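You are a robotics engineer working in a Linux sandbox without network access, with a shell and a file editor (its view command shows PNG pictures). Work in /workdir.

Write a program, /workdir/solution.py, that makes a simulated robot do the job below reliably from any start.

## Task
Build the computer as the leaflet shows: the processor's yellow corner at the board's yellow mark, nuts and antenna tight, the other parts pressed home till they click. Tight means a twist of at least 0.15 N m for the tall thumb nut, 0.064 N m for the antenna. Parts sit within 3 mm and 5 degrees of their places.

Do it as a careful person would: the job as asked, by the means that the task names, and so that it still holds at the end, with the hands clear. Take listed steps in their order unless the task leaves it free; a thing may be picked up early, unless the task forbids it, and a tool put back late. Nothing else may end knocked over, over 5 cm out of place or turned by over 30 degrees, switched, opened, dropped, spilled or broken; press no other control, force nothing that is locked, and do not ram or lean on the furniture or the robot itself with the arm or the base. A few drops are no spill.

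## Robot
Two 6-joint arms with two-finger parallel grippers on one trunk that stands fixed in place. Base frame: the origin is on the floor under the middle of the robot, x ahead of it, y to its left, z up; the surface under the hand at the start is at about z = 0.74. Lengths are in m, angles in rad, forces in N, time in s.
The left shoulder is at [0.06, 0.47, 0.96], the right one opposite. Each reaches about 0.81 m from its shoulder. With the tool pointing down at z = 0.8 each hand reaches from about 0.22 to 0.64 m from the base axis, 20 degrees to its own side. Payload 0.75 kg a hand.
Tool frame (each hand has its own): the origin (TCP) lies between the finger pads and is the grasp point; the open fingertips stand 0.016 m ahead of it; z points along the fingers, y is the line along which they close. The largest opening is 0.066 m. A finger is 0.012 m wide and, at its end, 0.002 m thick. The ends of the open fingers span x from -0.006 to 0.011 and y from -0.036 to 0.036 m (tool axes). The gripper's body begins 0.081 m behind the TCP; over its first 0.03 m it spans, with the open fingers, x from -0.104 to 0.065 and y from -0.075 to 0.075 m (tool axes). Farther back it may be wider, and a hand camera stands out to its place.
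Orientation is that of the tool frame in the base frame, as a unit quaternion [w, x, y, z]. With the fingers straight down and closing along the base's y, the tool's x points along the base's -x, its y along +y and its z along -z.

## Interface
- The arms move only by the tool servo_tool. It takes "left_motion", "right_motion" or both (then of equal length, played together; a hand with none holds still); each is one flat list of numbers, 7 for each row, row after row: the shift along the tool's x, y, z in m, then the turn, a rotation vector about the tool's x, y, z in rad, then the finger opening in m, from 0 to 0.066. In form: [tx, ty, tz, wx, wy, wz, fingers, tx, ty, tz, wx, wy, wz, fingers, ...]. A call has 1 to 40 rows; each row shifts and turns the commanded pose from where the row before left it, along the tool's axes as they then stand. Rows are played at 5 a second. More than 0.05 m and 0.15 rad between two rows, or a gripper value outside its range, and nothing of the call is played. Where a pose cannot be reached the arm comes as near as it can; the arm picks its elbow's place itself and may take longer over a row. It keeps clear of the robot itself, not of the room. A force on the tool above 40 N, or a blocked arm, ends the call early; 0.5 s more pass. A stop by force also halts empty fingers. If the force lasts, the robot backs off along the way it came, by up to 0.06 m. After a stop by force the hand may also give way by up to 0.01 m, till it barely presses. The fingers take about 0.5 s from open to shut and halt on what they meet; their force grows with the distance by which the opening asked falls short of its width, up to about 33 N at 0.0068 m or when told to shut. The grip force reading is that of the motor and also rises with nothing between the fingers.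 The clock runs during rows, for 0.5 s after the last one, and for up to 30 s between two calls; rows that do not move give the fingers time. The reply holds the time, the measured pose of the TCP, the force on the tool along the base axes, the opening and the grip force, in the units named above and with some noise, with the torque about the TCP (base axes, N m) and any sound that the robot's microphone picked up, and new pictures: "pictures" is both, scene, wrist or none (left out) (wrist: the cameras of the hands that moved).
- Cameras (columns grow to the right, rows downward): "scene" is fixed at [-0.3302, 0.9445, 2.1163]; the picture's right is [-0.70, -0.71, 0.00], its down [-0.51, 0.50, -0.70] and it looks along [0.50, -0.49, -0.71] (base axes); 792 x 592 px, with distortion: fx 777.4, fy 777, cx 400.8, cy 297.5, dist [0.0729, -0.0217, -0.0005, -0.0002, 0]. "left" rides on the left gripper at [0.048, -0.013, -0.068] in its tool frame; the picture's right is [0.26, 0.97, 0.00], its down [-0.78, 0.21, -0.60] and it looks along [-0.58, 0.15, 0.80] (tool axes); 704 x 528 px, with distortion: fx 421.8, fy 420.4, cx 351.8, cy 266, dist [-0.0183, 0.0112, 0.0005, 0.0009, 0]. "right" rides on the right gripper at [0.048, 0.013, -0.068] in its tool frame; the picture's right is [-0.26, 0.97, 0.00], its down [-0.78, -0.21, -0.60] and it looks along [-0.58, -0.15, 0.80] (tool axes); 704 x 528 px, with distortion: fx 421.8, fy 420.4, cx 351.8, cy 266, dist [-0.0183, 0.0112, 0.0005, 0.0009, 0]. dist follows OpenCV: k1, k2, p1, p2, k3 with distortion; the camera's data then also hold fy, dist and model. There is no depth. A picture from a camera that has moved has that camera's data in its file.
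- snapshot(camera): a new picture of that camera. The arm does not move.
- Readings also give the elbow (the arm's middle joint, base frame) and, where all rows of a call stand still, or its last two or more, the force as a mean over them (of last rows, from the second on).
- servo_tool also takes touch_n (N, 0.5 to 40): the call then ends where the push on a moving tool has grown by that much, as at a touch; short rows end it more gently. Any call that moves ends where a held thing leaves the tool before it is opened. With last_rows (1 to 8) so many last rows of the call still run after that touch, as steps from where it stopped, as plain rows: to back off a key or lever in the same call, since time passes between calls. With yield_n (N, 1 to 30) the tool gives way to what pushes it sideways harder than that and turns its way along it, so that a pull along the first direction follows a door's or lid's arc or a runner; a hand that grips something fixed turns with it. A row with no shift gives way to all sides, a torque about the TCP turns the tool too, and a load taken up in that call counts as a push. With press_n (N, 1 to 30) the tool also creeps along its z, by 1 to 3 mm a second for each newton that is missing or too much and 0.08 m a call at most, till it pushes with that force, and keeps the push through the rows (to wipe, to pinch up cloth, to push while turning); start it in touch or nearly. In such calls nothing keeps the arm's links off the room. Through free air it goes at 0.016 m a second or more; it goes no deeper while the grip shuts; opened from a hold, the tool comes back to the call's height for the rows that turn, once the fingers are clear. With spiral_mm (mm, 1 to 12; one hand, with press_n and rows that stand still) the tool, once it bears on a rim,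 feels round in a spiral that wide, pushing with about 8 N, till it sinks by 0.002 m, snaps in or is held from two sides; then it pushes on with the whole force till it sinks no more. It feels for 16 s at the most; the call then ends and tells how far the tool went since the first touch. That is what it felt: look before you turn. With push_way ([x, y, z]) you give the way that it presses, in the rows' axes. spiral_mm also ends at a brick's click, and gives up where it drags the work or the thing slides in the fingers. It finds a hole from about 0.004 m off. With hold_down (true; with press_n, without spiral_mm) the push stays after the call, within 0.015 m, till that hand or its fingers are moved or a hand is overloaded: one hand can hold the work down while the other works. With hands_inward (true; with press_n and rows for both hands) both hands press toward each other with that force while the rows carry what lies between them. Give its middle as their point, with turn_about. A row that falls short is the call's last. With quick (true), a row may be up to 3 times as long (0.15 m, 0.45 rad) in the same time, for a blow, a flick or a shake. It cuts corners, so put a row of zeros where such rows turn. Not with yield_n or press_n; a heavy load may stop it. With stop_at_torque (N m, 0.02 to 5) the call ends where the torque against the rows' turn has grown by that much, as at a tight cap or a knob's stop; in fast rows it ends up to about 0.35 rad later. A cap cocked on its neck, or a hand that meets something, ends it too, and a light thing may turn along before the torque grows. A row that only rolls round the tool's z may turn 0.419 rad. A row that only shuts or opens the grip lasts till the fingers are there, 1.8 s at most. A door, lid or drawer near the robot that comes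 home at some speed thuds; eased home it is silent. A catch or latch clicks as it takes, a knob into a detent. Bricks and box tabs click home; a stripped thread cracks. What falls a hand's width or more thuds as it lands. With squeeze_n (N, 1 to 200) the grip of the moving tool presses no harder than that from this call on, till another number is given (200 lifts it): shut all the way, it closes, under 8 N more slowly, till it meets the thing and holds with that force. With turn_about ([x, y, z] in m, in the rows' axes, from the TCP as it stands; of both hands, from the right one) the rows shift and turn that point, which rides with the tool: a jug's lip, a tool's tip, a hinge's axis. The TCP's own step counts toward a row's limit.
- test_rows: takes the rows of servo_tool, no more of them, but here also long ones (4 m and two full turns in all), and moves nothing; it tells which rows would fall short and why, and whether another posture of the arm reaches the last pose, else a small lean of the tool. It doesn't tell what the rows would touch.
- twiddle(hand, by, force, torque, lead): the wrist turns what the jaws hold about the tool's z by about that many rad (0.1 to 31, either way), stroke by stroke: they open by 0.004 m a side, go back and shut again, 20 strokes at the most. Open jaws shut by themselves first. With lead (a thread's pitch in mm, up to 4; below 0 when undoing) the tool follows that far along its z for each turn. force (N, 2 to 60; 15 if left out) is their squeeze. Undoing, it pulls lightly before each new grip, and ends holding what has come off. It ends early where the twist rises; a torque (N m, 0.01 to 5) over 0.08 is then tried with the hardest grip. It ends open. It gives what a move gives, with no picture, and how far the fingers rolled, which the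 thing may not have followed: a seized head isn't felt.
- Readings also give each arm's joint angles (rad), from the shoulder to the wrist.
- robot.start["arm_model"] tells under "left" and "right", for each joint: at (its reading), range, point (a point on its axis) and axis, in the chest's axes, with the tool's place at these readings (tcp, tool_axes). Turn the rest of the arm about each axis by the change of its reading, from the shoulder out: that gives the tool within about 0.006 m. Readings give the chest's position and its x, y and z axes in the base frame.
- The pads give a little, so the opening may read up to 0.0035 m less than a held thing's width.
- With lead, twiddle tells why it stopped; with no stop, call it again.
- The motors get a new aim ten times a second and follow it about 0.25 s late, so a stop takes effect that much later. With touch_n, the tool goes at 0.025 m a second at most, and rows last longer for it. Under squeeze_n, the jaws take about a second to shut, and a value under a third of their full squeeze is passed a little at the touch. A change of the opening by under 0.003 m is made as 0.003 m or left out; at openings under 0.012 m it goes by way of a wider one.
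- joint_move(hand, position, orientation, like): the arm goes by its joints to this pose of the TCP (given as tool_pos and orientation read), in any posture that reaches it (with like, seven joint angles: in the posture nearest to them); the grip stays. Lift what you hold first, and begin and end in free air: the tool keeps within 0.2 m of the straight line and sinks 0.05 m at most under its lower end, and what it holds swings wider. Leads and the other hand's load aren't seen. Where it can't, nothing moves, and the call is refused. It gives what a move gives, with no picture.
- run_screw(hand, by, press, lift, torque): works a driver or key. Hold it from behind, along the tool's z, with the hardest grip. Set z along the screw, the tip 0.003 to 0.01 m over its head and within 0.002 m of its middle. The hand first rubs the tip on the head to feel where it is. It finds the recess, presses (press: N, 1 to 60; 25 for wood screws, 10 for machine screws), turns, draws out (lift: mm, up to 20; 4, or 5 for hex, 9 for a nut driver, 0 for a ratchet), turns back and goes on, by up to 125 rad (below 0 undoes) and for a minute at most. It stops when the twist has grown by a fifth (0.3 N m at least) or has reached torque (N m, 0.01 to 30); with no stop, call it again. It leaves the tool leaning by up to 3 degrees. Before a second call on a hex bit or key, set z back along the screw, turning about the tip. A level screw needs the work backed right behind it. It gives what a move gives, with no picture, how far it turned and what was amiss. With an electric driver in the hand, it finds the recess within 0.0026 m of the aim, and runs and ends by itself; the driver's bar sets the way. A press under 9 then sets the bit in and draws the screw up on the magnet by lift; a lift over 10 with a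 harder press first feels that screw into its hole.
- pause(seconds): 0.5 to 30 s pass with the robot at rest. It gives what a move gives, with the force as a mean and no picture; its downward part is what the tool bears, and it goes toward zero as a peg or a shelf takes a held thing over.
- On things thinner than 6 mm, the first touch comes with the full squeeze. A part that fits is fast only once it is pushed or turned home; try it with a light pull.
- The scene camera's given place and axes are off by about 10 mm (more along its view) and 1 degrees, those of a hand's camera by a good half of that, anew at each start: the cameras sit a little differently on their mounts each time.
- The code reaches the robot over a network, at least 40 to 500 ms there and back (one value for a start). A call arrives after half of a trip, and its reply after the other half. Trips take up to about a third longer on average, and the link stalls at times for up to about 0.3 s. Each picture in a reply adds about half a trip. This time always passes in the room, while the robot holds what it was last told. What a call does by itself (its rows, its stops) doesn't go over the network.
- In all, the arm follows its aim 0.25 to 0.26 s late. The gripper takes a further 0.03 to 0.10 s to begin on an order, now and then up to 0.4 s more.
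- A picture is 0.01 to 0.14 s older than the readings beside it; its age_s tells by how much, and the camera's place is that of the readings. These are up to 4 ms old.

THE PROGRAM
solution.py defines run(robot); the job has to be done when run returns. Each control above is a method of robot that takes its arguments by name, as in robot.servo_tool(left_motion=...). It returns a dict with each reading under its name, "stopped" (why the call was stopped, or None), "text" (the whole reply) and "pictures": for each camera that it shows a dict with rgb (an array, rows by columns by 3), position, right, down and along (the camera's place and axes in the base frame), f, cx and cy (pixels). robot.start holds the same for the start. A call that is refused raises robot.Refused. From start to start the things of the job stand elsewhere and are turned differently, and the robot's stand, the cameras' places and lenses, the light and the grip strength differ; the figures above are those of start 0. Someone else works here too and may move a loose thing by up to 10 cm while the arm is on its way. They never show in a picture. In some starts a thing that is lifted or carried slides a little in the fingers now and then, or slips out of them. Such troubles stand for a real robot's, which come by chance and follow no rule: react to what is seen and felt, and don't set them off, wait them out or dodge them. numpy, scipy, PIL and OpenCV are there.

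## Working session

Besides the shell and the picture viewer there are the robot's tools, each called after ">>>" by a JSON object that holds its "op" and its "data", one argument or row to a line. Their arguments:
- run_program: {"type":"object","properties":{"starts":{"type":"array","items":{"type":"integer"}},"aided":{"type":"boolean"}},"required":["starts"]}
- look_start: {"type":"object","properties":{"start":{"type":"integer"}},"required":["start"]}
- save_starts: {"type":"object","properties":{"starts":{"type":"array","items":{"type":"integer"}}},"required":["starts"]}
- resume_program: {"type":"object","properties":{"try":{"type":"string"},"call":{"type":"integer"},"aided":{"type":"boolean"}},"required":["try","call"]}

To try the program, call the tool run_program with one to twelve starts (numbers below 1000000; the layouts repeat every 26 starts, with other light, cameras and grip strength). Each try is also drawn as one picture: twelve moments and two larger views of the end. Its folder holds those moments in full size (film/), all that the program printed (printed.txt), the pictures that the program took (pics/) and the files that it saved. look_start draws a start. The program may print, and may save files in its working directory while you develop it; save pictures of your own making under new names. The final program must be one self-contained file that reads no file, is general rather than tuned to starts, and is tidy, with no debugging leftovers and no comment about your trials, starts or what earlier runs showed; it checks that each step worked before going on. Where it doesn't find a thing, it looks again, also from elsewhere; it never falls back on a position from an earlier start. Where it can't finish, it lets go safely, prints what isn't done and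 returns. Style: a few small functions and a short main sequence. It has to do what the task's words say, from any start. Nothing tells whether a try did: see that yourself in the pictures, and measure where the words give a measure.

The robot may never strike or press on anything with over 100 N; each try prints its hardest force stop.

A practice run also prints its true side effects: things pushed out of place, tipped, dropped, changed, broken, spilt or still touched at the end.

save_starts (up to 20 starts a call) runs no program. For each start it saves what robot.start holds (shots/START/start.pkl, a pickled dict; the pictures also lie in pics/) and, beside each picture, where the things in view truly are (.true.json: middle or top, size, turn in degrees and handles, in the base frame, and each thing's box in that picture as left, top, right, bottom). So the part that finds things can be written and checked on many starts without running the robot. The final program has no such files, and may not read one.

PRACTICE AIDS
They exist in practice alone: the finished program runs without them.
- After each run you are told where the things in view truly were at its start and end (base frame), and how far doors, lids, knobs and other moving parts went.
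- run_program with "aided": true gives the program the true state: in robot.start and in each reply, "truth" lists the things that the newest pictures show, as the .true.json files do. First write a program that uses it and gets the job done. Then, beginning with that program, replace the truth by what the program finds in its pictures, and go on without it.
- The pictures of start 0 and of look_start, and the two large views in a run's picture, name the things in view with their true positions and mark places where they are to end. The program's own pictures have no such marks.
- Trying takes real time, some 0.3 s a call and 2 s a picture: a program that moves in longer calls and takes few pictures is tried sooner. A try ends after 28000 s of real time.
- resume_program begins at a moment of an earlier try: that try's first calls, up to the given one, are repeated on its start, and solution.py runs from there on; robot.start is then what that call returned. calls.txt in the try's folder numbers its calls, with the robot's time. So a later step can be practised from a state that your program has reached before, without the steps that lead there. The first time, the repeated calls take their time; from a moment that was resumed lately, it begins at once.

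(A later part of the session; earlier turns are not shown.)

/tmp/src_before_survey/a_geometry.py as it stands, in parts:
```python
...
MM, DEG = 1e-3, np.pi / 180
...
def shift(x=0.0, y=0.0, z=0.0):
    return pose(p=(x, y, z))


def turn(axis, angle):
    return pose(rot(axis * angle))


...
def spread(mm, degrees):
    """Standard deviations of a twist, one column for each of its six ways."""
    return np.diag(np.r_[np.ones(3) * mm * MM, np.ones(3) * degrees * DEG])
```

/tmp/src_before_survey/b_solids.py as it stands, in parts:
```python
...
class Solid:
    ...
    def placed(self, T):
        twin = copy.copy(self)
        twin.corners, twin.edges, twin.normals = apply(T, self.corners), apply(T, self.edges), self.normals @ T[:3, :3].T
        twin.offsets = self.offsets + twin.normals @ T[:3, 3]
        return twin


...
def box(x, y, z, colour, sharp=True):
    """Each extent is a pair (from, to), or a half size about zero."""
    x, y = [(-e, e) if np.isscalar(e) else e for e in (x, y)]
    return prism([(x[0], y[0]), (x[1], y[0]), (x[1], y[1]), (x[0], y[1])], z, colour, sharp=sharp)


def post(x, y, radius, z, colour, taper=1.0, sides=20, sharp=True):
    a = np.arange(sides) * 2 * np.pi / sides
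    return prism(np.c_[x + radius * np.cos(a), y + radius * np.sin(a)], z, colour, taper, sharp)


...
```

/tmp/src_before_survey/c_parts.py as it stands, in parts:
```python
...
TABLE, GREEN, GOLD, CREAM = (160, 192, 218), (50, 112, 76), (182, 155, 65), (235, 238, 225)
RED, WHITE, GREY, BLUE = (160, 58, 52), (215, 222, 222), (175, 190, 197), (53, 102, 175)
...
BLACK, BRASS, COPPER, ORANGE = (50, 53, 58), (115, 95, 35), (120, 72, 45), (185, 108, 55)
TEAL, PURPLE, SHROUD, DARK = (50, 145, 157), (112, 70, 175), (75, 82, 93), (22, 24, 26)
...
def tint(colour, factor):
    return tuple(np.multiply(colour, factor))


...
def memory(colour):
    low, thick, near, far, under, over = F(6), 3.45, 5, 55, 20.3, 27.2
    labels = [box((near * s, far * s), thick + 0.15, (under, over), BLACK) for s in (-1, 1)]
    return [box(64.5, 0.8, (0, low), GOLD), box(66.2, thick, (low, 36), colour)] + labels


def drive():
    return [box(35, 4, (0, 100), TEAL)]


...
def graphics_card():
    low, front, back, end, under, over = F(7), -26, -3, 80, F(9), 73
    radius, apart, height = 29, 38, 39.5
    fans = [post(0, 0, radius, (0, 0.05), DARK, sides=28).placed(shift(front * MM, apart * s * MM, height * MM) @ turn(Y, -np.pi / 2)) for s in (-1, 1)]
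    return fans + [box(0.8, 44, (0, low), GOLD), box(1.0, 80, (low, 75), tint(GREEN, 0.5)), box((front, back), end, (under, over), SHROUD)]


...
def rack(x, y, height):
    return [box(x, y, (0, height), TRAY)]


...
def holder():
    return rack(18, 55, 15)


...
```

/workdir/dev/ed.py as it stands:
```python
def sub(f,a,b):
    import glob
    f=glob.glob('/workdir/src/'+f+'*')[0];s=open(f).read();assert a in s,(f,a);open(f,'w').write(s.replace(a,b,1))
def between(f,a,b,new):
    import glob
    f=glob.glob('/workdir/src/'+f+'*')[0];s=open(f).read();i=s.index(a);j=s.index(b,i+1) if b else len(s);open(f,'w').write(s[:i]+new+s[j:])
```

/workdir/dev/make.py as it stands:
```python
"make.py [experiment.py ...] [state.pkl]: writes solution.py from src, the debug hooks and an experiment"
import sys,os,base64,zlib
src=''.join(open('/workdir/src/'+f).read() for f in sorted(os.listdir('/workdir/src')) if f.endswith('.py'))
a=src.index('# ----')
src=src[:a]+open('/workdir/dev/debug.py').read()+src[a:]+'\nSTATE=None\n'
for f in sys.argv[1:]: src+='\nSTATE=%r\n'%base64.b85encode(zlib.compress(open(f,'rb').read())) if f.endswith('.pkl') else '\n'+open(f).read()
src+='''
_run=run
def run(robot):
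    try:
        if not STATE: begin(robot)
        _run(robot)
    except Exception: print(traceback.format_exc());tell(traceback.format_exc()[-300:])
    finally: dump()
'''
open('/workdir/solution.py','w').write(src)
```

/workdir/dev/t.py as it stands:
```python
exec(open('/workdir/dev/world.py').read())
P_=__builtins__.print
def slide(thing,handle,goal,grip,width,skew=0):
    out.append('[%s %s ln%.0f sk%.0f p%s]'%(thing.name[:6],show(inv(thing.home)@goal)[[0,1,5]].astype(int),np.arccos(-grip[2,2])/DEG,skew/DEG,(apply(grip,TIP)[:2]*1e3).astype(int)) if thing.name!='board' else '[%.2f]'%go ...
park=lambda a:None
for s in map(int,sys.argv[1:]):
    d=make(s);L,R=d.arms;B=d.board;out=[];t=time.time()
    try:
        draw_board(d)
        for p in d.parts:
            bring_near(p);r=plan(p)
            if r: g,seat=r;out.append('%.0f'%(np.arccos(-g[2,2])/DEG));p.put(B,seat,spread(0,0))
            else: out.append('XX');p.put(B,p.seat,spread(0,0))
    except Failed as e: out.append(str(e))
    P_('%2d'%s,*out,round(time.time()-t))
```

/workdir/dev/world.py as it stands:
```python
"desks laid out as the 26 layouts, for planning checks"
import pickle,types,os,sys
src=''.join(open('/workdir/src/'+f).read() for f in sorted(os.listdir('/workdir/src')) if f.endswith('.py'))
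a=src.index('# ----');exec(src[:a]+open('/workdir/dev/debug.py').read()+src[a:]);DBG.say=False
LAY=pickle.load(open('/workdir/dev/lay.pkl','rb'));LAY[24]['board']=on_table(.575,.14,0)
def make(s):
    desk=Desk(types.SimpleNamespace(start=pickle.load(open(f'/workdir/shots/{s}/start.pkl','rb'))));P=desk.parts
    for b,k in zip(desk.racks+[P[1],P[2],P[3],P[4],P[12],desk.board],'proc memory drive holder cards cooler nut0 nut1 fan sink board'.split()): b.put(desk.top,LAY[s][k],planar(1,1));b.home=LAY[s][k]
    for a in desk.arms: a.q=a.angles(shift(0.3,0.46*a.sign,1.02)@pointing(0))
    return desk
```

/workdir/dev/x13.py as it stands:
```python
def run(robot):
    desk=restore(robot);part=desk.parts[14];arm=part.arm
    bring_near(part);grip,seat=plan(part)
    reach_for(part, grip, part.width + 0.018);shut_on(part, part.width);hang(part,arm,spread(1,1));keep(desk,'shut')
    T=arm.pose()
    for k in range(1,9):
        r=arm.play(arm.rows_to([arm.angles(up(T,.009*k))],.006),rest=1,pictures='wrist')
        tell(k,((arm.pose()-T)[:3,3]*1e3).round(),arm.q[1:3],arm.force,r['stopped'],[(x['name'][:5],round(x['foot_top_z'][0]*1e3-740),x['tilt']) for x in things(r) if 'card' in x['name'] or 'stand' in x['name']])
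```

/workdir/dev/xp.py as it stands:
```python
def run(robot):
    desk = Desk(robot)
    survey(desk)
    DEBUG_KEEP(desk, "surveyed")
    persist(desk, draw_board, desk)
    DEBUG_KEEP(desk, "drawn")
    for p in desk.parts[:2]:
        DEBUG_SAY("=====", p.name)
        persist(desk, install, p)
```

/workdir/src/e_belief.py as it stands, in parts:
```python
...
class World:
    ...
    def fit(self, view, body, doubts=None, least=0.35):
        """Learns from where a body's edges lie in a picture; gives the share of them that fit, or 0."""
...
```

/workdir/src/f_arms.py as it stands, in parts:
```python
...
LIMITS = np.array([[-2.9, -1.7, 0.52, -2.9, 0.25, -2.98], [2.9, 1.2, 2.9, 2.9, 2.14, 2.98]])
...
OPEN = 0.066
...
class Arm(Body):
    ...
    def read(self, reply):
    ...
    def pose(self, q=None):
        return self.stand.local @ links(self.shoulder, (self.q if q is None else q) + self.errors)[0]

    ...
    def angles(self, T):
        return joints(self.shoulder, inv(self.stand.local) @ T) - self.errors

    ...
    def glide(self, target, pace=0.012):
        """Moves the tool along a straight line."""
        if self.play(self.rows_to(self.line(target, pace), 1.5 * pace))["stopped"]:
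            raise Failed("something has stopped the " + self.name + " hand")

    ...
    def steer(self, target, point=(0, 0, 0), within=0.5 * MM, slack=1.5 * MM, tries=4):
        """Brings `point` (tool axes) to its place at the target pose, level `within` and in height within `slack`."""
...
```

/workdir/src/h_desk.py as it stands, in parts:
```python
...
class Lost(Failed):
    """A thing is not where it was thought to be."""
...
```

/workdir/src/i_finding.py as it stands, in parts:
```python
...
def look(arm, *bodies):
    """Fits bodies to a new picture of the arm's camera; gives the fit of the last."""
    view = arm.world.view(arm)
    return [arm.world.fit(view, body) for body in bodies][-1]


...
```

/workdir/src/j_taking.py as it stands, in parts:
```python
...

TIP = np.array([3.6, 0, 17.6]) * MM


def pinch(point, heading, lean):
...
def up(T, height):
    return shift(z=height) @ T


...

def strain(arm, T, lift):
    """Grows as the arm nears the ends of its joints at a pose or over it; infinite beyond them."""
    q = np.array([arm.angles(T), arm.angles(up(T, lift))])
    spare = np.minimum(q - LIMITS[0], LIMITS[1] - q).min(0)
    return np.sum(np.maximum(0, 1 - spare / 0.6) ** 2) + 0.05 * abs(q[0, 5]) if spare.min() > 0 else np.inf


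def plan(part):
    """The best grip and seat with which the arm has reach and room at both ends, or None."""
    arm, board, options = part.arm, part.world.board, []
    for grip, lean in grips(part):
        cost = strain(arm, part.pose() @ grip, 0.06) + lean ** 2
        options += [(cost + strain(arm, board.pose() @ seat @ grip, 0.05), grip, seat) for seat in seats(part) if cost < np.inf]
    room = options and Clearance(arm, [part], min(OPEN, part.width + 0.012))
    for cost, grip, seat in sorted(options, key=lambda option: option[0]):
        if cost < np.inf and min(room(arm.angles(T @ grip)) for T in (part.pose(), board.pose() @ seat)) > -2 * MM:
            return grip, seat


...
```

View /workdir/dev/s.png

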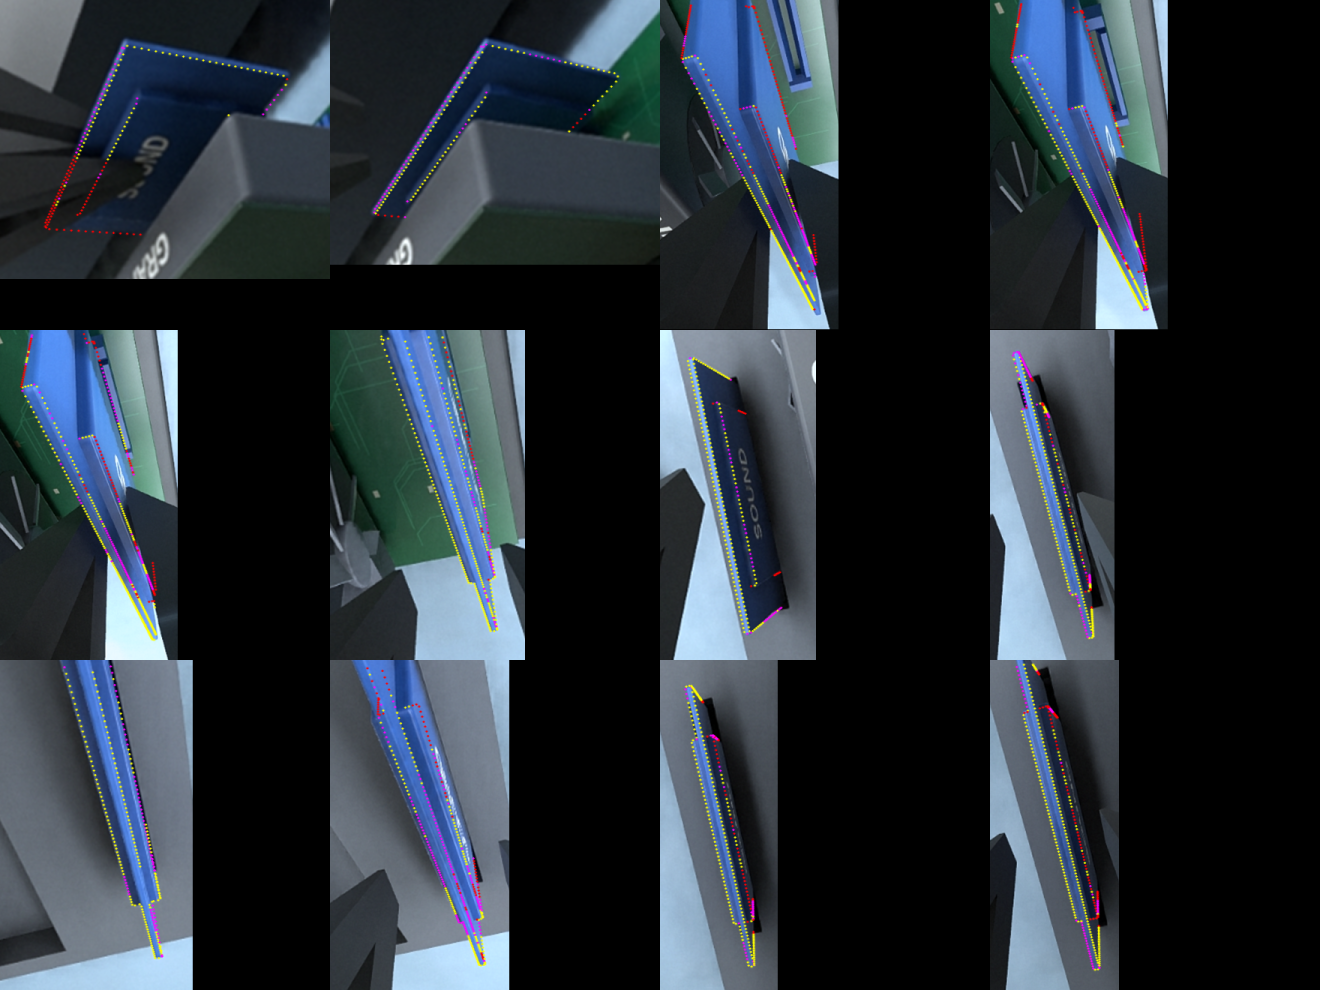

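```bash
cd /workdir && python3 - <<'E'
exec(open('/workdir/dev/ed.py').read())
between('c','def graphics_card','def rack(','''def graphics_card():
    fans = [post(0, 0, 29, (0, 0.05), DARK, sides=28).placed(shift(-0.0258, 0.038 * s, 0.0395) @ turn(Y, -np.pi / 2)) for s in (-1, 1)]
    return fans + [box(0.8, 44, (0, 7), GOLD), box(0.9, 80, (7, 75), tint(GREEN, 0.5)), box((-25.8, -1), 78.8, (9.3, 71.3), SHROUD)]


def sound_card():
    return [box(0.8, 17, (0, 7), GOLD), box(1.1, 50, (7, 55.7), BLUE), box(3.7, 34.5, (15, 47.3), BLUE)]


''')
between('c','def memory(','def drive(','''def memory(colour):
    labels = [box((5 * s, 55 * s), 3.6, (20.3, 27.2), BLACK) for s in (-1, 1)]
    return [box(64.5, 0.8, (0, 6), GOLD), box(66.2, 3.45, (6, 36), colour)] + labels


''')
between('j','    if look(arm, root) < 0.45:','    arm.steer(up(thing','''    if not look(arm, root):
        raise Lost(root)
    arm.grip = min(OPEN, opening)
    arm.glide(up(thing.pose() @ grip, rise + 0.008))
    view = arm.world.view(arm)
    if not arm.world.fit(view, root):
        raise Lost(root)
    if thing is not root:
        arm.world.fit(view, thing, [spread(0.5, 1.0)], 0.5)
''')
E
python3 dev/make.py dev/x13.py runs/026_start32/k883.pkl
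```

```text
(no output)
```

>>> {"op": "resume_program", "data": {
  "try": "026_start32",
  "call": 883,
  "aided": true
}}

```text
start 32: the program ran to its end; ended at 1617 s after 37 calls; force stops 2, the hardest at 40 N; side effects: gc gpu is still touched; picture: runs/030_start32/film.png
truly, at the start (base frame, m): processor middle [0.645, 0.212, 0.759], turned -108.0 degrees; cooler middle [0.605, 0.324, 0.754], turned -96.0 degrees; tall thumb nut middle [0.641, 0.413, 0.76], turned -113.0 degrees; tall thumb nut middle [0.49, 0.41, 0.76], turned -116.0 degrees; cooler fan middle [0.594, 0.478, 0.748], turned -100.0 degrees; red memory stick middle [0.422, 0.313, 0.763], turned -85.0 degrees; white memory stick middle [0.419, 0.351, 0.763], turned -85.0 degrees; white memory stick middle [0.426, 0.276, 0.763], turned -85.0 degrees; red memory stick middle [0.429, 0.238, 0.763], turned -85.0 degrees; graphics card middle [0.67, -0.311, 0.782], turned -93.0 degrees; sound card middle [0.621, -0.308, 0.773], turned -93.0 degrees; teal drive middle [0.515, -0.223, 0.794], turned -72.0 degrees; teal drive middle [0.53, -0.268, 0.794], turned -72.0 degrees; purple heat sink middle [0.476, -0.349, 0.748], turned -92.0 degrees; yellow flash stick middle [0.38, -0.195, 0.77], turned -58.0 degrees; antenna middle [0.412, -0.246, 0.801], turned -58.0 degrees
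truly, at the end (base frame, m): cooler middle [0.393, 0.044, 0.783], turned -89.0 degrees; tall thumb nut middle [0.347, 0.044, 0.793], turned -157.0 degrees; tall thumb nut middle [0.439, 0.045, 0.793], turned 112.0 degrees; cooler fan middle [0.393, 0.044, 0.805], turned -88.0 degrees; red memory stick middle [0.39, 0.125, 0.779], turned -89.0 degrees; white memory stick middle [0.39, 0.102, 0.778], turned -89.0 degrees; white memory stick middle [0.392, -0.014, 0.778], turned 91.0 degrees; red memory stick middle [0.392, -0.037, 0.778], turned 91.0 degrees; graphics card middle [0.669, -0.31, 0.842], turned -102.0 degrees; sound card middle [0.616, -0.3, 0.773], turned -103.0 degrees; teal drive middle [0.415, -0.092, 0.801], turned -89.0 degrees; teal drive middle [0.415, -0.123, 0.801], turned -89.0 degrees; purple heat sink middle [0.272, -0.053, 0.768], turned -89.0 degrees; yellow flash stick middle [0.315, -0.111, 0.777], turned -89.0 degrees; antenna middle [0.255, -0.112, 0.808], turned -45.0 degrees; card holder middle [0.651, -0.307, 0.753], turned -102.0 degrees
1 [-2. -1.  1.] [1.093 0.695] [19.4  1.3 -6.2] None [('graph', 5, 1), ('sound', 5, 0), ('card ', 0, 0)]
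2 [-3. -0.  5.] [1.095 0.679] [-3.6 -0.5 -9.2] None [('graph', 8, 1), ('sound', 5, 0), ('card ', 0, 0)]
3 [-4. -1.  4.] [1.092 0.686] [ 3.1  0.8 -2. ] stopped in row 5 (right hand): the force on the tool passed its limit at 40 N (the readings are from after the stop); the commanded pose is now the measured one [('graph', 7, 2), ('sound', 5, 0), ('card ', 0, 0)]
4 [-5. -0. 14.] [1.087 0.662] [ 23.2   1.2 -12.4] None [('graph', 17, 2), ('sound', 5, 0), ('card ', 0, 0)]
5 [-5. -2. 15.] [1.086 0.659] [11.7  1.3 -1.5] stopped in row 5 (right hand): the force on the tool passed its limit at 40 N (the readings are from after the stop); the commanded pose is now the measured one [('graph', 17, 2), ('sound', 5, 0), ('card ', 0, 0)]
6 [-2. -1. 43.] [1.046 0.649] [  2.5   0.4 -10. ] None [('graph', 47, 1), ('sound', 5, 0), ('card ', 0, 0)]
7 [-2. -0. 53.] [1.044 0.621] [  4.6   0.  -12.2] None [('graph', 57, 1), ('sound', 5, 0), ('card ', 0, 0)]
8 [-1. -1. 60.] [1.041 0.601] [ 21.3   2.3 -13.8] None [('graph', 63, 1), ('sound', 5, 0), ('card ', 0, 0)]
calls 920 pictures 13 clock 1617.3 cpu 2
```

```bash
cd /workdir && python3 - <<'E'
exec(open('/workdir/dev/ed.py').read())
between('j','def strain(','def plan(','''def strain(arm, T, lift, bend=0.0):
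    """Grows as the arm nears the ends of its joints at a pose or over it; infinite beyond them. `bend` is kept spare in the elbow."""
    q = np.array([arm.angles(T), arm.angles(up(T, lift))])
    spare = np.minimum(q - LIMITS[0] - bend * np.eye(6)[2], LIMITS[1] - q).min(0)
    return np.sum(np.maximum(0, 1 - spare / 0.6) ** 2) + 0.05 * abs(q[0, 5]) if spare.min() > 0 else np.inf


''')
sub('j','cost = strain(arm, part.pose() @ grip, 0.06) + lean ** 2','cost = strain(arm, part.pose() @ grip, 0.05, BENDS.get(part.name, 0)) + lean ** 2')
sub('j','TIP = np.array([3.6, 0, 17.6]) * MM\n','TIP = np.array([3.6, 0, 17.6]) * MM\nBENDS = {"graphics card": 0.33, "cooler": 0.1}\n')
E
cat > dev/t3.sh <<'E'
cd /workdir; python3 dev/t.py 0 1 2 3 4 5 6 7 8 9 10 11 12 > /tmp/a.txt 2>&1 & python3 dev/t.py 13 14 15 16 17 18 19 20 21 22 23 24 25 > /tmp/b.txt 2>&1; wait; cat /tmp/a.txt /tmp/b.txt | sed 's/  */ /g;s/\[holder[^p]*p[^]]*\]\]//'
E
bash dev/t3.sh
```

```text
 0 [0.45] 30 40 15 0 15 15 0 20 0 25 15 0 10 0 [card r [-19 -1 -24] ln35 sk-10 p[0 0]] 45 [card r [ 0 0 -12] ln30 sk0 p[ 0 -43]] 35 4
 1 [0.44] 25 20 10 5 15 5 0 5 0 30 25 5 10 0 [card r [-20 -1 -12] ln30 sk-10 p[0 0]] 45 35 4
 2  [0.45] 20 35 15 10 40 15 0 20 0 20 15 0 10 0 [card r [-19 -3 -18] ln30 sk-10 p[ 0 -43]] 40 30 4
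 3  [0.40] 15 [cooler [-16 11 24] ln50 sk16 p[ 0 21]] 45 15 5 25 20 5 25 5 5 0 5 0 5 [card r [-19 4 -24] ln20 sk-10 p[0 0]] 30 [card r [ 0 0 -6] ln20 sk0 p[0 0]] 20 4
 4 [0.45] 40 25 15 5 15 10 0 20 0 20 15 5 10 0 45 30 3
 5 [0.40] 20 20 10 0 25 15 0 20 0 5 0 5 0 0 [card r [-18 8 -42] ln15 sk-10 p[0 0]] 30 [card r [-18 8 0] ln10 sk0 p[0 0]] 10 4
 6 [0.40] 25 15 15 0 10 20 5 25 0 5 5 5 0 0 [card r [-20 -1 -12] ln20 sk-10 p[0 0]] 30 15 3
 7 [0.45] 35 30 15 0 35 10 5 15 5 20 15 0 0 0 [card r [-53 27 -30] ln10 sk10 p[0 0]] 35 [card r [-17 9 -18] ln15 sk0 p[0 0]] 30 5
 8  [0.44] 40 25 5 5 15 10 10 15 10 30 20 5 15 5 [card r [-19 5 -42] ln40 sk-25 p[0 0]] 45 [card r [-19 5 -24] ln30 sk0 p[ 0 -43]] 35 4
 9 [0.45] 40 55 15 0 20 15 5 20 5 25 15 5 10 0 [card r [-19 2 -30] ln35 sk-16 p[0 0]] 40 [card r [-19 2 -12] ln25 sk0 p[ 0 -43]] 30 4
10  [0.45] 25 10 10 0 15 10 5 15 5 35 25 5 10 0 [card r [-20 1 -12] ln20 sk0 p[0 0]] 45 35 4
11  [0.40] 15 15 15 0 25 20 0 20 0 5 0 0 5 0 [card r [-20 0 -18] ln25 sk-10 p[0 0]] 30 20 4
12 [0.44] 15 [cooler [-16 11 -18] ln45 sk-16 p[-21 0]] 45 15 5 25 15 5 20 5 20 15 5 5 0 [card r [ 0 0 -12] ln25 sk-10 p[ 0 -43]] 45 30 4
13  [0.40] 30 35 15 10 40 15 0 20 0 10 5 0 0 0 [card r [-19 -1 -24] ln35 sk-10 p[0 0]] 35 [card r [ 0 0 -12] ln25 sk0 p[ 0 -43]] 25 4
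14  [0.40] 20 35 10 0 15 15 0 20 0 5 0 0 0 5 [card r [-18 6 -42] ln25 sk-16 p[0 0]] 35 [card r [-18 6 -6] ln20 sk0 p[0 0]] 15 5
15 [0.40] 25 25 15 5 45 15 5 25 5 15 15 5 0 0 [card r [ -2 -29 -48] ln40 sk-25 p[0 0]] 60 [card r [-22 -28 -24] ln30 sk0 p[ 0 -43]] 30 4
16 [0.44] 50 25 0 5 25 5 0 5 0 35 25 5 15 0 [card r [-20 0 -12] ln30 sk-10 p[0 0]] 45 35 3
17  [0.45] 10 50 15 10 20 20 10 25 5 20 15 0 15 0 [card r [-20 0 -18] ln25 sk-10 p[0 0]] 35 30 3
18  [0.45] 25 30 15 10 30 15 0 15 0 20 15 5 5 0 [card r [-19 -2 -18] ln30 sk-10 p[ 0 -43]] 45 30 3
19 [0.45] 10 20 10 0 15 10 5 10 5 30 25 5 15 0 [card r [-20 1 -18] ln25 sk-10 p[0 0]] 45 35 3
20  [0.45] 20 45 15 10 40 15 0 20 0 20 15 5 5 0 [card r [-20 0 -18] ln25 sk-10 p[0 0]] 35 30 3
21 [0.45] 25 25 10 0 15 15 0 20 0 20 15 0 5 0 [card r [ 0 0 -30] ln30 sk-10 p[ 0 -43]] 45 [card r [ 0 0 -12] ln30 sk0 p[ 0 -43]] 30 4
22  [0.44] 30 20 10 5 45 10 5 10 5 35 25 5 15 0 [card r [-19 -5 -6] ln30 sk-10 p[ 0 -43]] 50 35 3
23  [0.40] 20 20 20 5 40 20 0 20 0 10 5 5 0 5 [card r [-40 0 -36] ln45 sk-25 p[0 0]] 55 [card r [-40 0 -18] ln30 sk0 p[ 0 -43]] 30 5
24  [0.44] 20 [cooler [-16 11 -18] ln45 sk-10 p[-21 0]] 45 10 5 30 5 0 10 0 35 25 10 20 5 [card r [-20 0 -12] ln20 sk0 p[0 0]] 45 35 4
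25  [0.44] 40 30 10 5 25 5 0 5 0 30 20 5 15 0 [card r [-19 6 -36] ln35 sk-16 p[0 0]] 45 [card r [-19 6 -12] ln30 sk0 p[0 0]] 35 4
```

```bash
cd /workdir && python3 dev/make.py dev/xp.py
```

```text
(no output)
```

>>> {"op": "run_program", "data": {
  "starts": [26,29,49,38,35,42],
  "aided": true
}}

```text
start 26: the program ran to its end; ended at 274 s after 153 calls; force stops 0; side effects: none; picture: runs/031_start26/film.png
truly, at the start (base frame, m): processor middle [0.683, 0.276, 0.759], turned -75.0 degrees; cooler middle [0.758, 0.378, 0.754], turned -78.0 degrees; tall thumb nut middle [0.635, 0.505, 0.76], turned -124.0 degrees; tall thumb nut middle [0.45, 0.477, 0.76], turned -79.0 degrees; cooler fan middle [0.634, 0.353, 0.748], turned -94.0 degrees; red memory stick middle [0.468, 0.359, 0.763], turned -99.0 degrees; white memory stick middle [0.474, 0.396, 0.763], turned -99.0 degrees; white memory stick middle [0.462, 0.321, 0.763], turned -99.0 degrees; red memory stick middle [0.456, 0.284, 0.763], turned -99.0 degrees; graphics card middle [0.71, -0.279, 0.782], turned -95.0 degrees; sound card middle [0.661, -0.275, 0.773], turned -95.0 degrees; teal drive middle [0.565, -0.153, 0.794], turned -90.0 degrees; teal drive middle [0.565, -0.201, 0.794], turned -90.0 degrees; purple heat sink middle [0.535, -0.275, 0.748], turned -128.0 degrees; yellow flash stick middle [0.331, -0.16, 0.77], turned -69.0 degrees; antenna middle [0.352, -0.217, 0.801], turned -69.0 degrees
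truly, at the end (base frame, m): cooler middle [0.452, 0.091, 0.783], turned -89.0 degrees; tall thumb nut middle [0.635, 0.505, 0.76], turned -124.0 degrees; tall thumb nut middle [0.45, 0.477, 0.76], turned -79.0 degrees; cooler fan middle [0.634, 0.353, 0.748], turned -94.0 degrees; red memory stick middle [0.468, 0.359, 0.763], turned -99.0 degrees; white memory stick middle [0.474, 0.396, 0.763], turned -99.0 degrees; white memory stick middle [0.462, 0.321, 0.763], turned -99.0 degrees; red memory stick middle [0.456, 0.284, 0.763], turned -99.0 degrees; graphics card middle [0.71, -0.279, 0.782], turned -95.0 degrees; sound card middle [0.661, -0.275, 0.773], turned -95.0 degrees; teal drive middle [0.565, -0.153, 0.794], turned -90.0 degrees; teal drive middle [0.565, -0.201, 0.794], turned -90.0 degrees; purple heat sink middle [0.535, -0.275, 0.748], turned -128.0 degrees; yellow flash stick middle [0.331, -0.16, 0.77], turned -69.0 degrees; antenna middle [0.352, -0.217, 0.801], turned -69.0 degrees; computer test frame middle [0.408, 0.059, 0.762], turned -90.0 degrees
calls 153 pictures 48 clock 274.1 cpu 28

start 29: the program ran to its end; ended at 341 s after 184 calls; force stops 0; side effects: none; picture: runs/031_start29/film.png
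truly, at the start (base frame, m): processor middle [0.554, 0.218, 0.759], turned -108.0 degrees; cooler middle [0.77, 0.279, 0.754], turned -56.0 degrees; tall thumb nut middle [0.589, 0.304, 0.76], turned -99.0 degrees; tall thumb nut middle [0.542, 0.294, 0.76], turned -79.0 degrees; cooler fan middle [0.704, 0.435, 0.748], turned -96.0 degrees; red memory stick middle [0.408, 0.284, 0.763], turned -80.0 degrees; white memory stick middle [0.401, 0.322, 0.763], turned -80.0 degrees; white memory stick middle [0.415, 0.247, 0.763], turned -80.0 degrees; red memory stick middle [0.421, 0.21, 0.763], turned -80.0 degrees; graphics card middle [0.658, -0.27, 0.782], turned -77.0 degrees; sound card middle [0.61, -0.281, 0.773], turned -77.0 degrees; teal drive middle [0.497, -0.225, 0.794], turned -96.0 degrees; teal drive middle [0.492, -0.272, 0.794], turned -96.0 degrees; purple heat sink middle [0.511, -0.365, 0.748], turned -80.0 degrees; yellow flash stick middle [0.315, -0.142, 0.77], turned -65.0 degrees; antenna middle [0.34, -0.196, 0.801], turned -65.0 degrees
truly, at the end (base frame, m): processor middle [0.397, 0.044, 0.766], turned -89.0 degrees; cooler middle [0.755, 0.284, 0.754], turned -43.0 degrees; tall thumb nut middle [0.589, 0.304, 0.76], turned -99.0 degrees; tall thumb nut middle [0.542, 0.294, 0.76], turned -79.0 degrees; cooler fan middle [0.704, 0.435, 0.748], turned -96.0 degrees; red memory stick middle [0.408, 0.284, 0.763], turned -80.0 degrees; white memory stick middle [0.401, 0.322, 0.763], turned -80.0 degrees; white memory stick middle [0.415, 0.247, 0.763], turned -80.0 degrees; graphics card middle [0.658, -0.27, 0.782], turned -77.0 degrees; sound card middle [0.61, -0.281, 0.773], turned -77.0 degrees; teal drive middle [0.497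, -0.225, 0.794], turned -96.0 degrees; teal drive middle [0.492, -0.272, 0.794], turned -96.0 degrees; purple heat sink middle [0.511, -0.365, 0.748], turned -80.0 degrees; yellow flash stick middle [0.313, -0.184, 0.77], turned -64.0 degrees; antenna middle [0.339, -0.238, 0.801], turned -64.0 degrees; memory holder middle [0.411, 0.266, 0.75], turned -80.0 degrees
144 mishap the fingers have missed the cooler
162 mishap the fingers have missed the cooler
184 mishap I cannot reach the cooler
ion.py", line 1591, in run
    persist(desk, install, p)
    ~~~~~~~^^^^^^^^^^^^^^^^^^
  File "solution.py", line 1551, in persist
    return step(*arguments)
  File "solution.py", line 1531, in install
    raise Failed("I cannot reach the " + part.name)
<run_path>.Failed: I cannot reach the cooler

calls 184 pictures 42 clock 341.2 cpu 29

start 49: the program ran to its end; ended at 422 s after 199 calls; force stops 0; side effects: none; picture: runs/031_start49/film.png
truly, at the start (base frame, m): processor middle [0.645, 0.253, 0.759], turned -107.0 degrees; cooler middle [0.646, 0.341, 0.754], turned -92.0 degrees; tall thumb nut middle [0.663, 0.45, 0.76], turned -61.0 degrees; tall thumb nut middle [0.541, 0.41, 0.76], turned -104.0 degrees; cooler fan middle [0.75, 0.356, 0.748], turned -86.0 degrees; red memory stick middle [0.453, 0.308, 0.763], turned -79.0 degrees; white memory stick middle [0.445, 0.345, 0.763], turned -79.0 degrees; white memory stick middle [0.46, 0.27, 0.763], turned -79.0 degrees; red memory stick middle [0.467, 0.233, 0.763], turned -79.0 degrees; graphics card middle [0.756, -0.311, 0.782], turned -89.0 degrees; sound card middle [0.706, -0.312, 0.773], turned -89.0 degrees; teal drive middle [0.547, -0.235, 0.794], turned -88.0 degrees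; teal drive middle [0.549, -0.283, 0.794], turned -88.0 degrees; purple heat sink middle [0.433, -0.245, 0.748], turned -99.0 degrees; yellow flash stick middle [0.326, -0.117, 0.77], turned -73.0 degrees; antenna middle [0.343, -0.175, 0.801], turned -73.0 degrees
truly, at the end (base frame, m): cooler middle [0.392, 0.042, 0.783], turned -90.0 degrees; tall thumb nut middle [0.663, 0.45, 0.76], turned -61.0 degrees; tall thumb nut middle [0.541, 0.41, 0.76], turned -104.0 degrees; cooler fan middle [0.75, 0.356, 0.748], turned -86.0 degrees; white memory stick middle [0.445, 0.345, 0.763], turned -79.0 degrees; white memory stick middle [0.46, 0.27, 0.763], turned -79.0 degrees; red memory stick middle [0.467, 0.233, 0.763], turned -79.0 degrees; graphics card middle [0.756, -0.311, 0.782], turned -89.0 degrees; sound card middle [0.706, -0.312, 0.773], turned -89.0 degrees; teal drive middle [0.547, -0.235, 0.794], turned -88.0 degrees; teal drive middle [0.549, -0.283, 0.794], turned -88.0 degrees; purple heat sink middle [0.433, -0.245, 0.748], turned -99.0 degrees; antenna middle [0.353, -0.23, 0.801], turned -53.0 degrees; computer test frame middle [0.348, 0.009, 0.762], turned -90.0 degrees; antenna holder middle [0.335, -0.206, 0.751], turned -53.0 degrees; memory holder middle [0.456, 0.289, 0.75], turned -79.0 degrees
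105 mishap the fingers have missed the processor
calls 199 pictures 53 clock 421.2 cpu 31

start 38: the program ran to its end; ended at 350 s after 183 calls; force stops 0; side effects: none; picture: runs/031_start38/film.png
truly, at the start (base frame, m): processor middle [0.588, 0.275, 0.759], turned -104.0 degrees; cooler middle [0.762, 0.348, 0.754], turned -55.0 degrees; tall thumb nut middle [0.643, 0.406, 0.76], turned -60.0 degrees; tall thumb nut middle [0.557, 0.491, 0.76], turned -92.0 degrees; cooler fan middle [0.687, 0.505, 0.748], turned -119.0 degrees; red memory stick middle [0.425, 0.344, 0.763], turned -67.0 degrees; white memory stick middle [0.41, 0.38, 0.763], turned -67.0 degrees; white memory stick middle [0.44, 0.309, 0.763], turned -67.0 degrees; red memory stick middle [0.455, 0.274, 0.763], turned -67.0 degrees; graphics card middle [0.68, -0.238, 0.782], turned -104.0 degrees; sound card middle [0.632, -0.226, 0.773], turned -104.0 degrees; teal drive middle [0.508, -0.173, 0.794], turned -79.0 degrees; teal drive middle [0.516, -0.221, 0.794], turned -79.0 degrees; purple heat sink middle [0.509, -0.292, 0.748], turned -74.0 degrees; yellow flash stick middle [0.397, -0.186, 0.77], turned -111.0 degrees; antenna middle [0.376, -0.242, 0.801], turned -111.0 degrees
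truly, at the end (base frame, m): cooler middle [0.444, 0.091, 0.783], turned -89.0 degrees; tall thumb nut middle [0.643, 0.406, 0.76], turned -60.0 degrees; tall thumb nut middle [0.557, 0.491, 0.76], turned -92.0 degrees; cooler fan middle [0.687, 0.505, 0.748], turned -119.0 degrees; red memory stick middle [0.425, 0.344, 0.763], turned -67.0 degrees; white memory stick middle [0.41, 0.38, 0.763], turned -67.0 degrees; white memory stick middle [0.44, 0.309, 0.763], turned -67.0 degrees; red memory stick middle [0.455, 0.274, 0.763], turned -67.0 degrees; graphics card middle [0.68, -0.238, 0.782], turned -104.0 degrees; sound card middle [0.632, -0.226, 0.773], turned -104.0 degrees; teal drive middle [0.508, -0.173, 0.794], turned -79.0 degrees; teal drive middle [0.516, -0.221, 0.794], turned -79.0 degrees; purple heat sink middle [0.509, -0.292, 0.748], turned -74.0 degrees; yellow flash stick middle [0.397, -0.186, 0.77], turned -111.0 degrees; antenna middle [0.376, -0.242, 0.801], turned -111.0 degrees; computer test frame middle [0.4, 0.058, 0.762], turned -90.0 degrees
calls 183 pictures 54 clock 350.2 cpu 26

start 35: the program ran to its end; ended at 322 s after 171 calls; force stops 1, the hardest at 40 N; side effects: none; picture: runs/031_start35/film.png
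truly, at the start (base frame, m): processor middle [0.73, 0.291, 0.759], turned -88.0 degrees; cooler middle [0.789, 0.381, 0.754], turned -78.0 degrees; tall thumb nut middle [0.484, 0.494, 0.76], turned -85.0 degrees; tall thumb nut middle [0.46, 0.424, 0.76], turned -92.0 degrees; cooler fan middle [0.679, 0.48, 0.748], turned -78.0 degrees; red memory stick middle [0.564, 0.346, 0.763], turned -91.0 degrees; white memory stick middle [0.564, 0.384, 0.763], turned -91.0 degrees; white memory stick middle [0.563, 0.308, 0.763], turned -91.0 degrees; red memory stick middle [0.563, 0.27, 0.763], turned -91.0 degrees; graphics card middle [0.698, -0.264, 0.782], turned -84.0 degrees; sound card middle [0.648, -0.269, 0.773], turned -84.0 degrees; teal drive middle [0.551, -0.159, 0.794], turned -96.0 degrees; teal drive middle [0.546, -0.206, 0.794], turned -96.0 degrees; purple heat sink middle [0.558, -0.299, 0.748], turned -97.0 degrees; yellow flash stick middle [0.351, -0.155, 0.77], turned -73.0 degrees; antenna middle [0.368, -0.213, 0.801], turned -73.0 degrees
truly, at the end (base frame, m): cooler middle [0.453, 0.092, 0.783], turned -89.0 degrees; tall thumb nut middle [0.484, 0.494, 0.76], turned -85.0 degrees; tall thumb nut middle [0.46, 0.424, 0.76], turned -92.0 degrees; cooler fan middle [0.679, 0.48, 0.748], turned -78.0 degrees; red memory stick middle [0.564, 0.346, 0.763], turned -91.0 degrees; white memory stick middle [0.564, 0.384, 0.763], turned -91.0 degrees; white memory stick middle [0.563, 0.308, 0.763], turned -91.0 degrees; red memory stick middle [0.563, 0.27, 0.763], turned -91.0 degrees; graphics card middle [0.698, -0.264, 0.782], turned -84.0 degrees; sound card middle [0.648, -0.269, 0.773], turned -84.0 degrees; teal drive middle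 [0.551, -0.159, 0.794], turned -96.0 degrees; teal drive middle [0.546, -0.206, 0.794], turned -96.0 degrees; purple heat sink middle [0.558, -0.299, 0.748], turned -97.0 degrees; yellow flash stick middle [0.351, -0.155, 0.77], turned -73.0 degrees; antenna middle [0.368, -0.213, 0.801], turned -73.0 degrees; computer test frame middle [0.409, 0.059, 0.762], turned -90.0 degrees
76 mishap the fingers have missed the processor
calls 171 pictures 47 clock 321.4 cpu 25

start 42: the program ran to its end; ended at 278 s after 152 calls; force stops 0; side effects: none; picture: runs/031_start42/film.png
truly, at the start (base frame, m): processor middle [0.714, 0.256, 0.759], turned -68.0 degrees; cooler middle [0.696, 0.418, 0.754], turned -106.0 degrees; tall thumb nut middle [0.445, 0.539, 0.76], turned -90.0 degrees; tall thumb nut middle [0.379, 0.415, 0.76], turned -106.0 degrees; cooler fan middle [0.691, 0.538, 0.748], turned -54.0 degrees; red memory stick middle [0.49, 0.392, 0.763], turned -87.0 degrees; white memory stick middle [0.488, 0.43, 0.763], turned -87.0 degrees; white memory stick middle [0.492, 0.354, 0.763], turned -87.0 degrees; red memory stick middle [0.494, 0.316, 0.763], turned -87.0 degrees; graphics card middle [0.665, -0.224, 0.782], turned -92.0 degrees; sound card middle [0.615, -0.222, 0.773], turned -92.0 degrees; teal drive middle [0.5, -0.106, 0.794], turned -94.0 degrees; teal drive middle [0.497, -0.154, 0.794], turned -94.0 degrees; purple heat sink middle [0.429, -0.245, 0.748], turned -121.0 degrees; yellow flash stick middle [0.349, -0.09, 0.77], turned -127.0 degrees; antenna middle [0.313, -0.138, 0.801], turned -127.0 degrees
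truly, at the end (base frame, m): cooler middle [0.443, 0.141, 0.783], turned -89.0 degrees; tall thumb nut middle [0.445, 0.539, 0.76], turned -90.0 degrees; tall thumb nut middle [0.379, 0.415, 0.76], turned -106.0 degrees; cooler fan middle [0.691, 0.538, 0.748], turned -54.0 degrees; red memory stick middle [0.49, 0.392, 0.763], turned -87.0 degrees; white memory stick middle [0.488, 0.43, 0.763], turned -87.0 degrees; white memory stick middle [0.492, 0.354, 0.763], turned -87.0 degrees; red memory stick middle [0.494, 0.316, 0.763], turned -87.0 degrees; graphics card middle [0.665, -0.224, 0.782], turned -92.0 degrees; sound card middle [0.615, -0.222, 0.773], turned -92.0 degrees; teal drive middle [0.5, -0.106, 0.794], turned -94.0 degrees; teal drive middle [0.497, -0.154, 0.794], turned -94.0 degrees; purple heat sink middle [0.429, -0.245, 0.748], turned -121.0 degrees; yellow flash stick middle [0.349, -0.09, 0.77], turned -127.0 degrees; antenna middle [0.313, -0.138, 0.801], turned -127.0 degrees; computer test frame middle [0.399, 0.108, 0.762], turned -90.0 degrees
calls 152 pictures 51 clock 277.7 cpu 33
```

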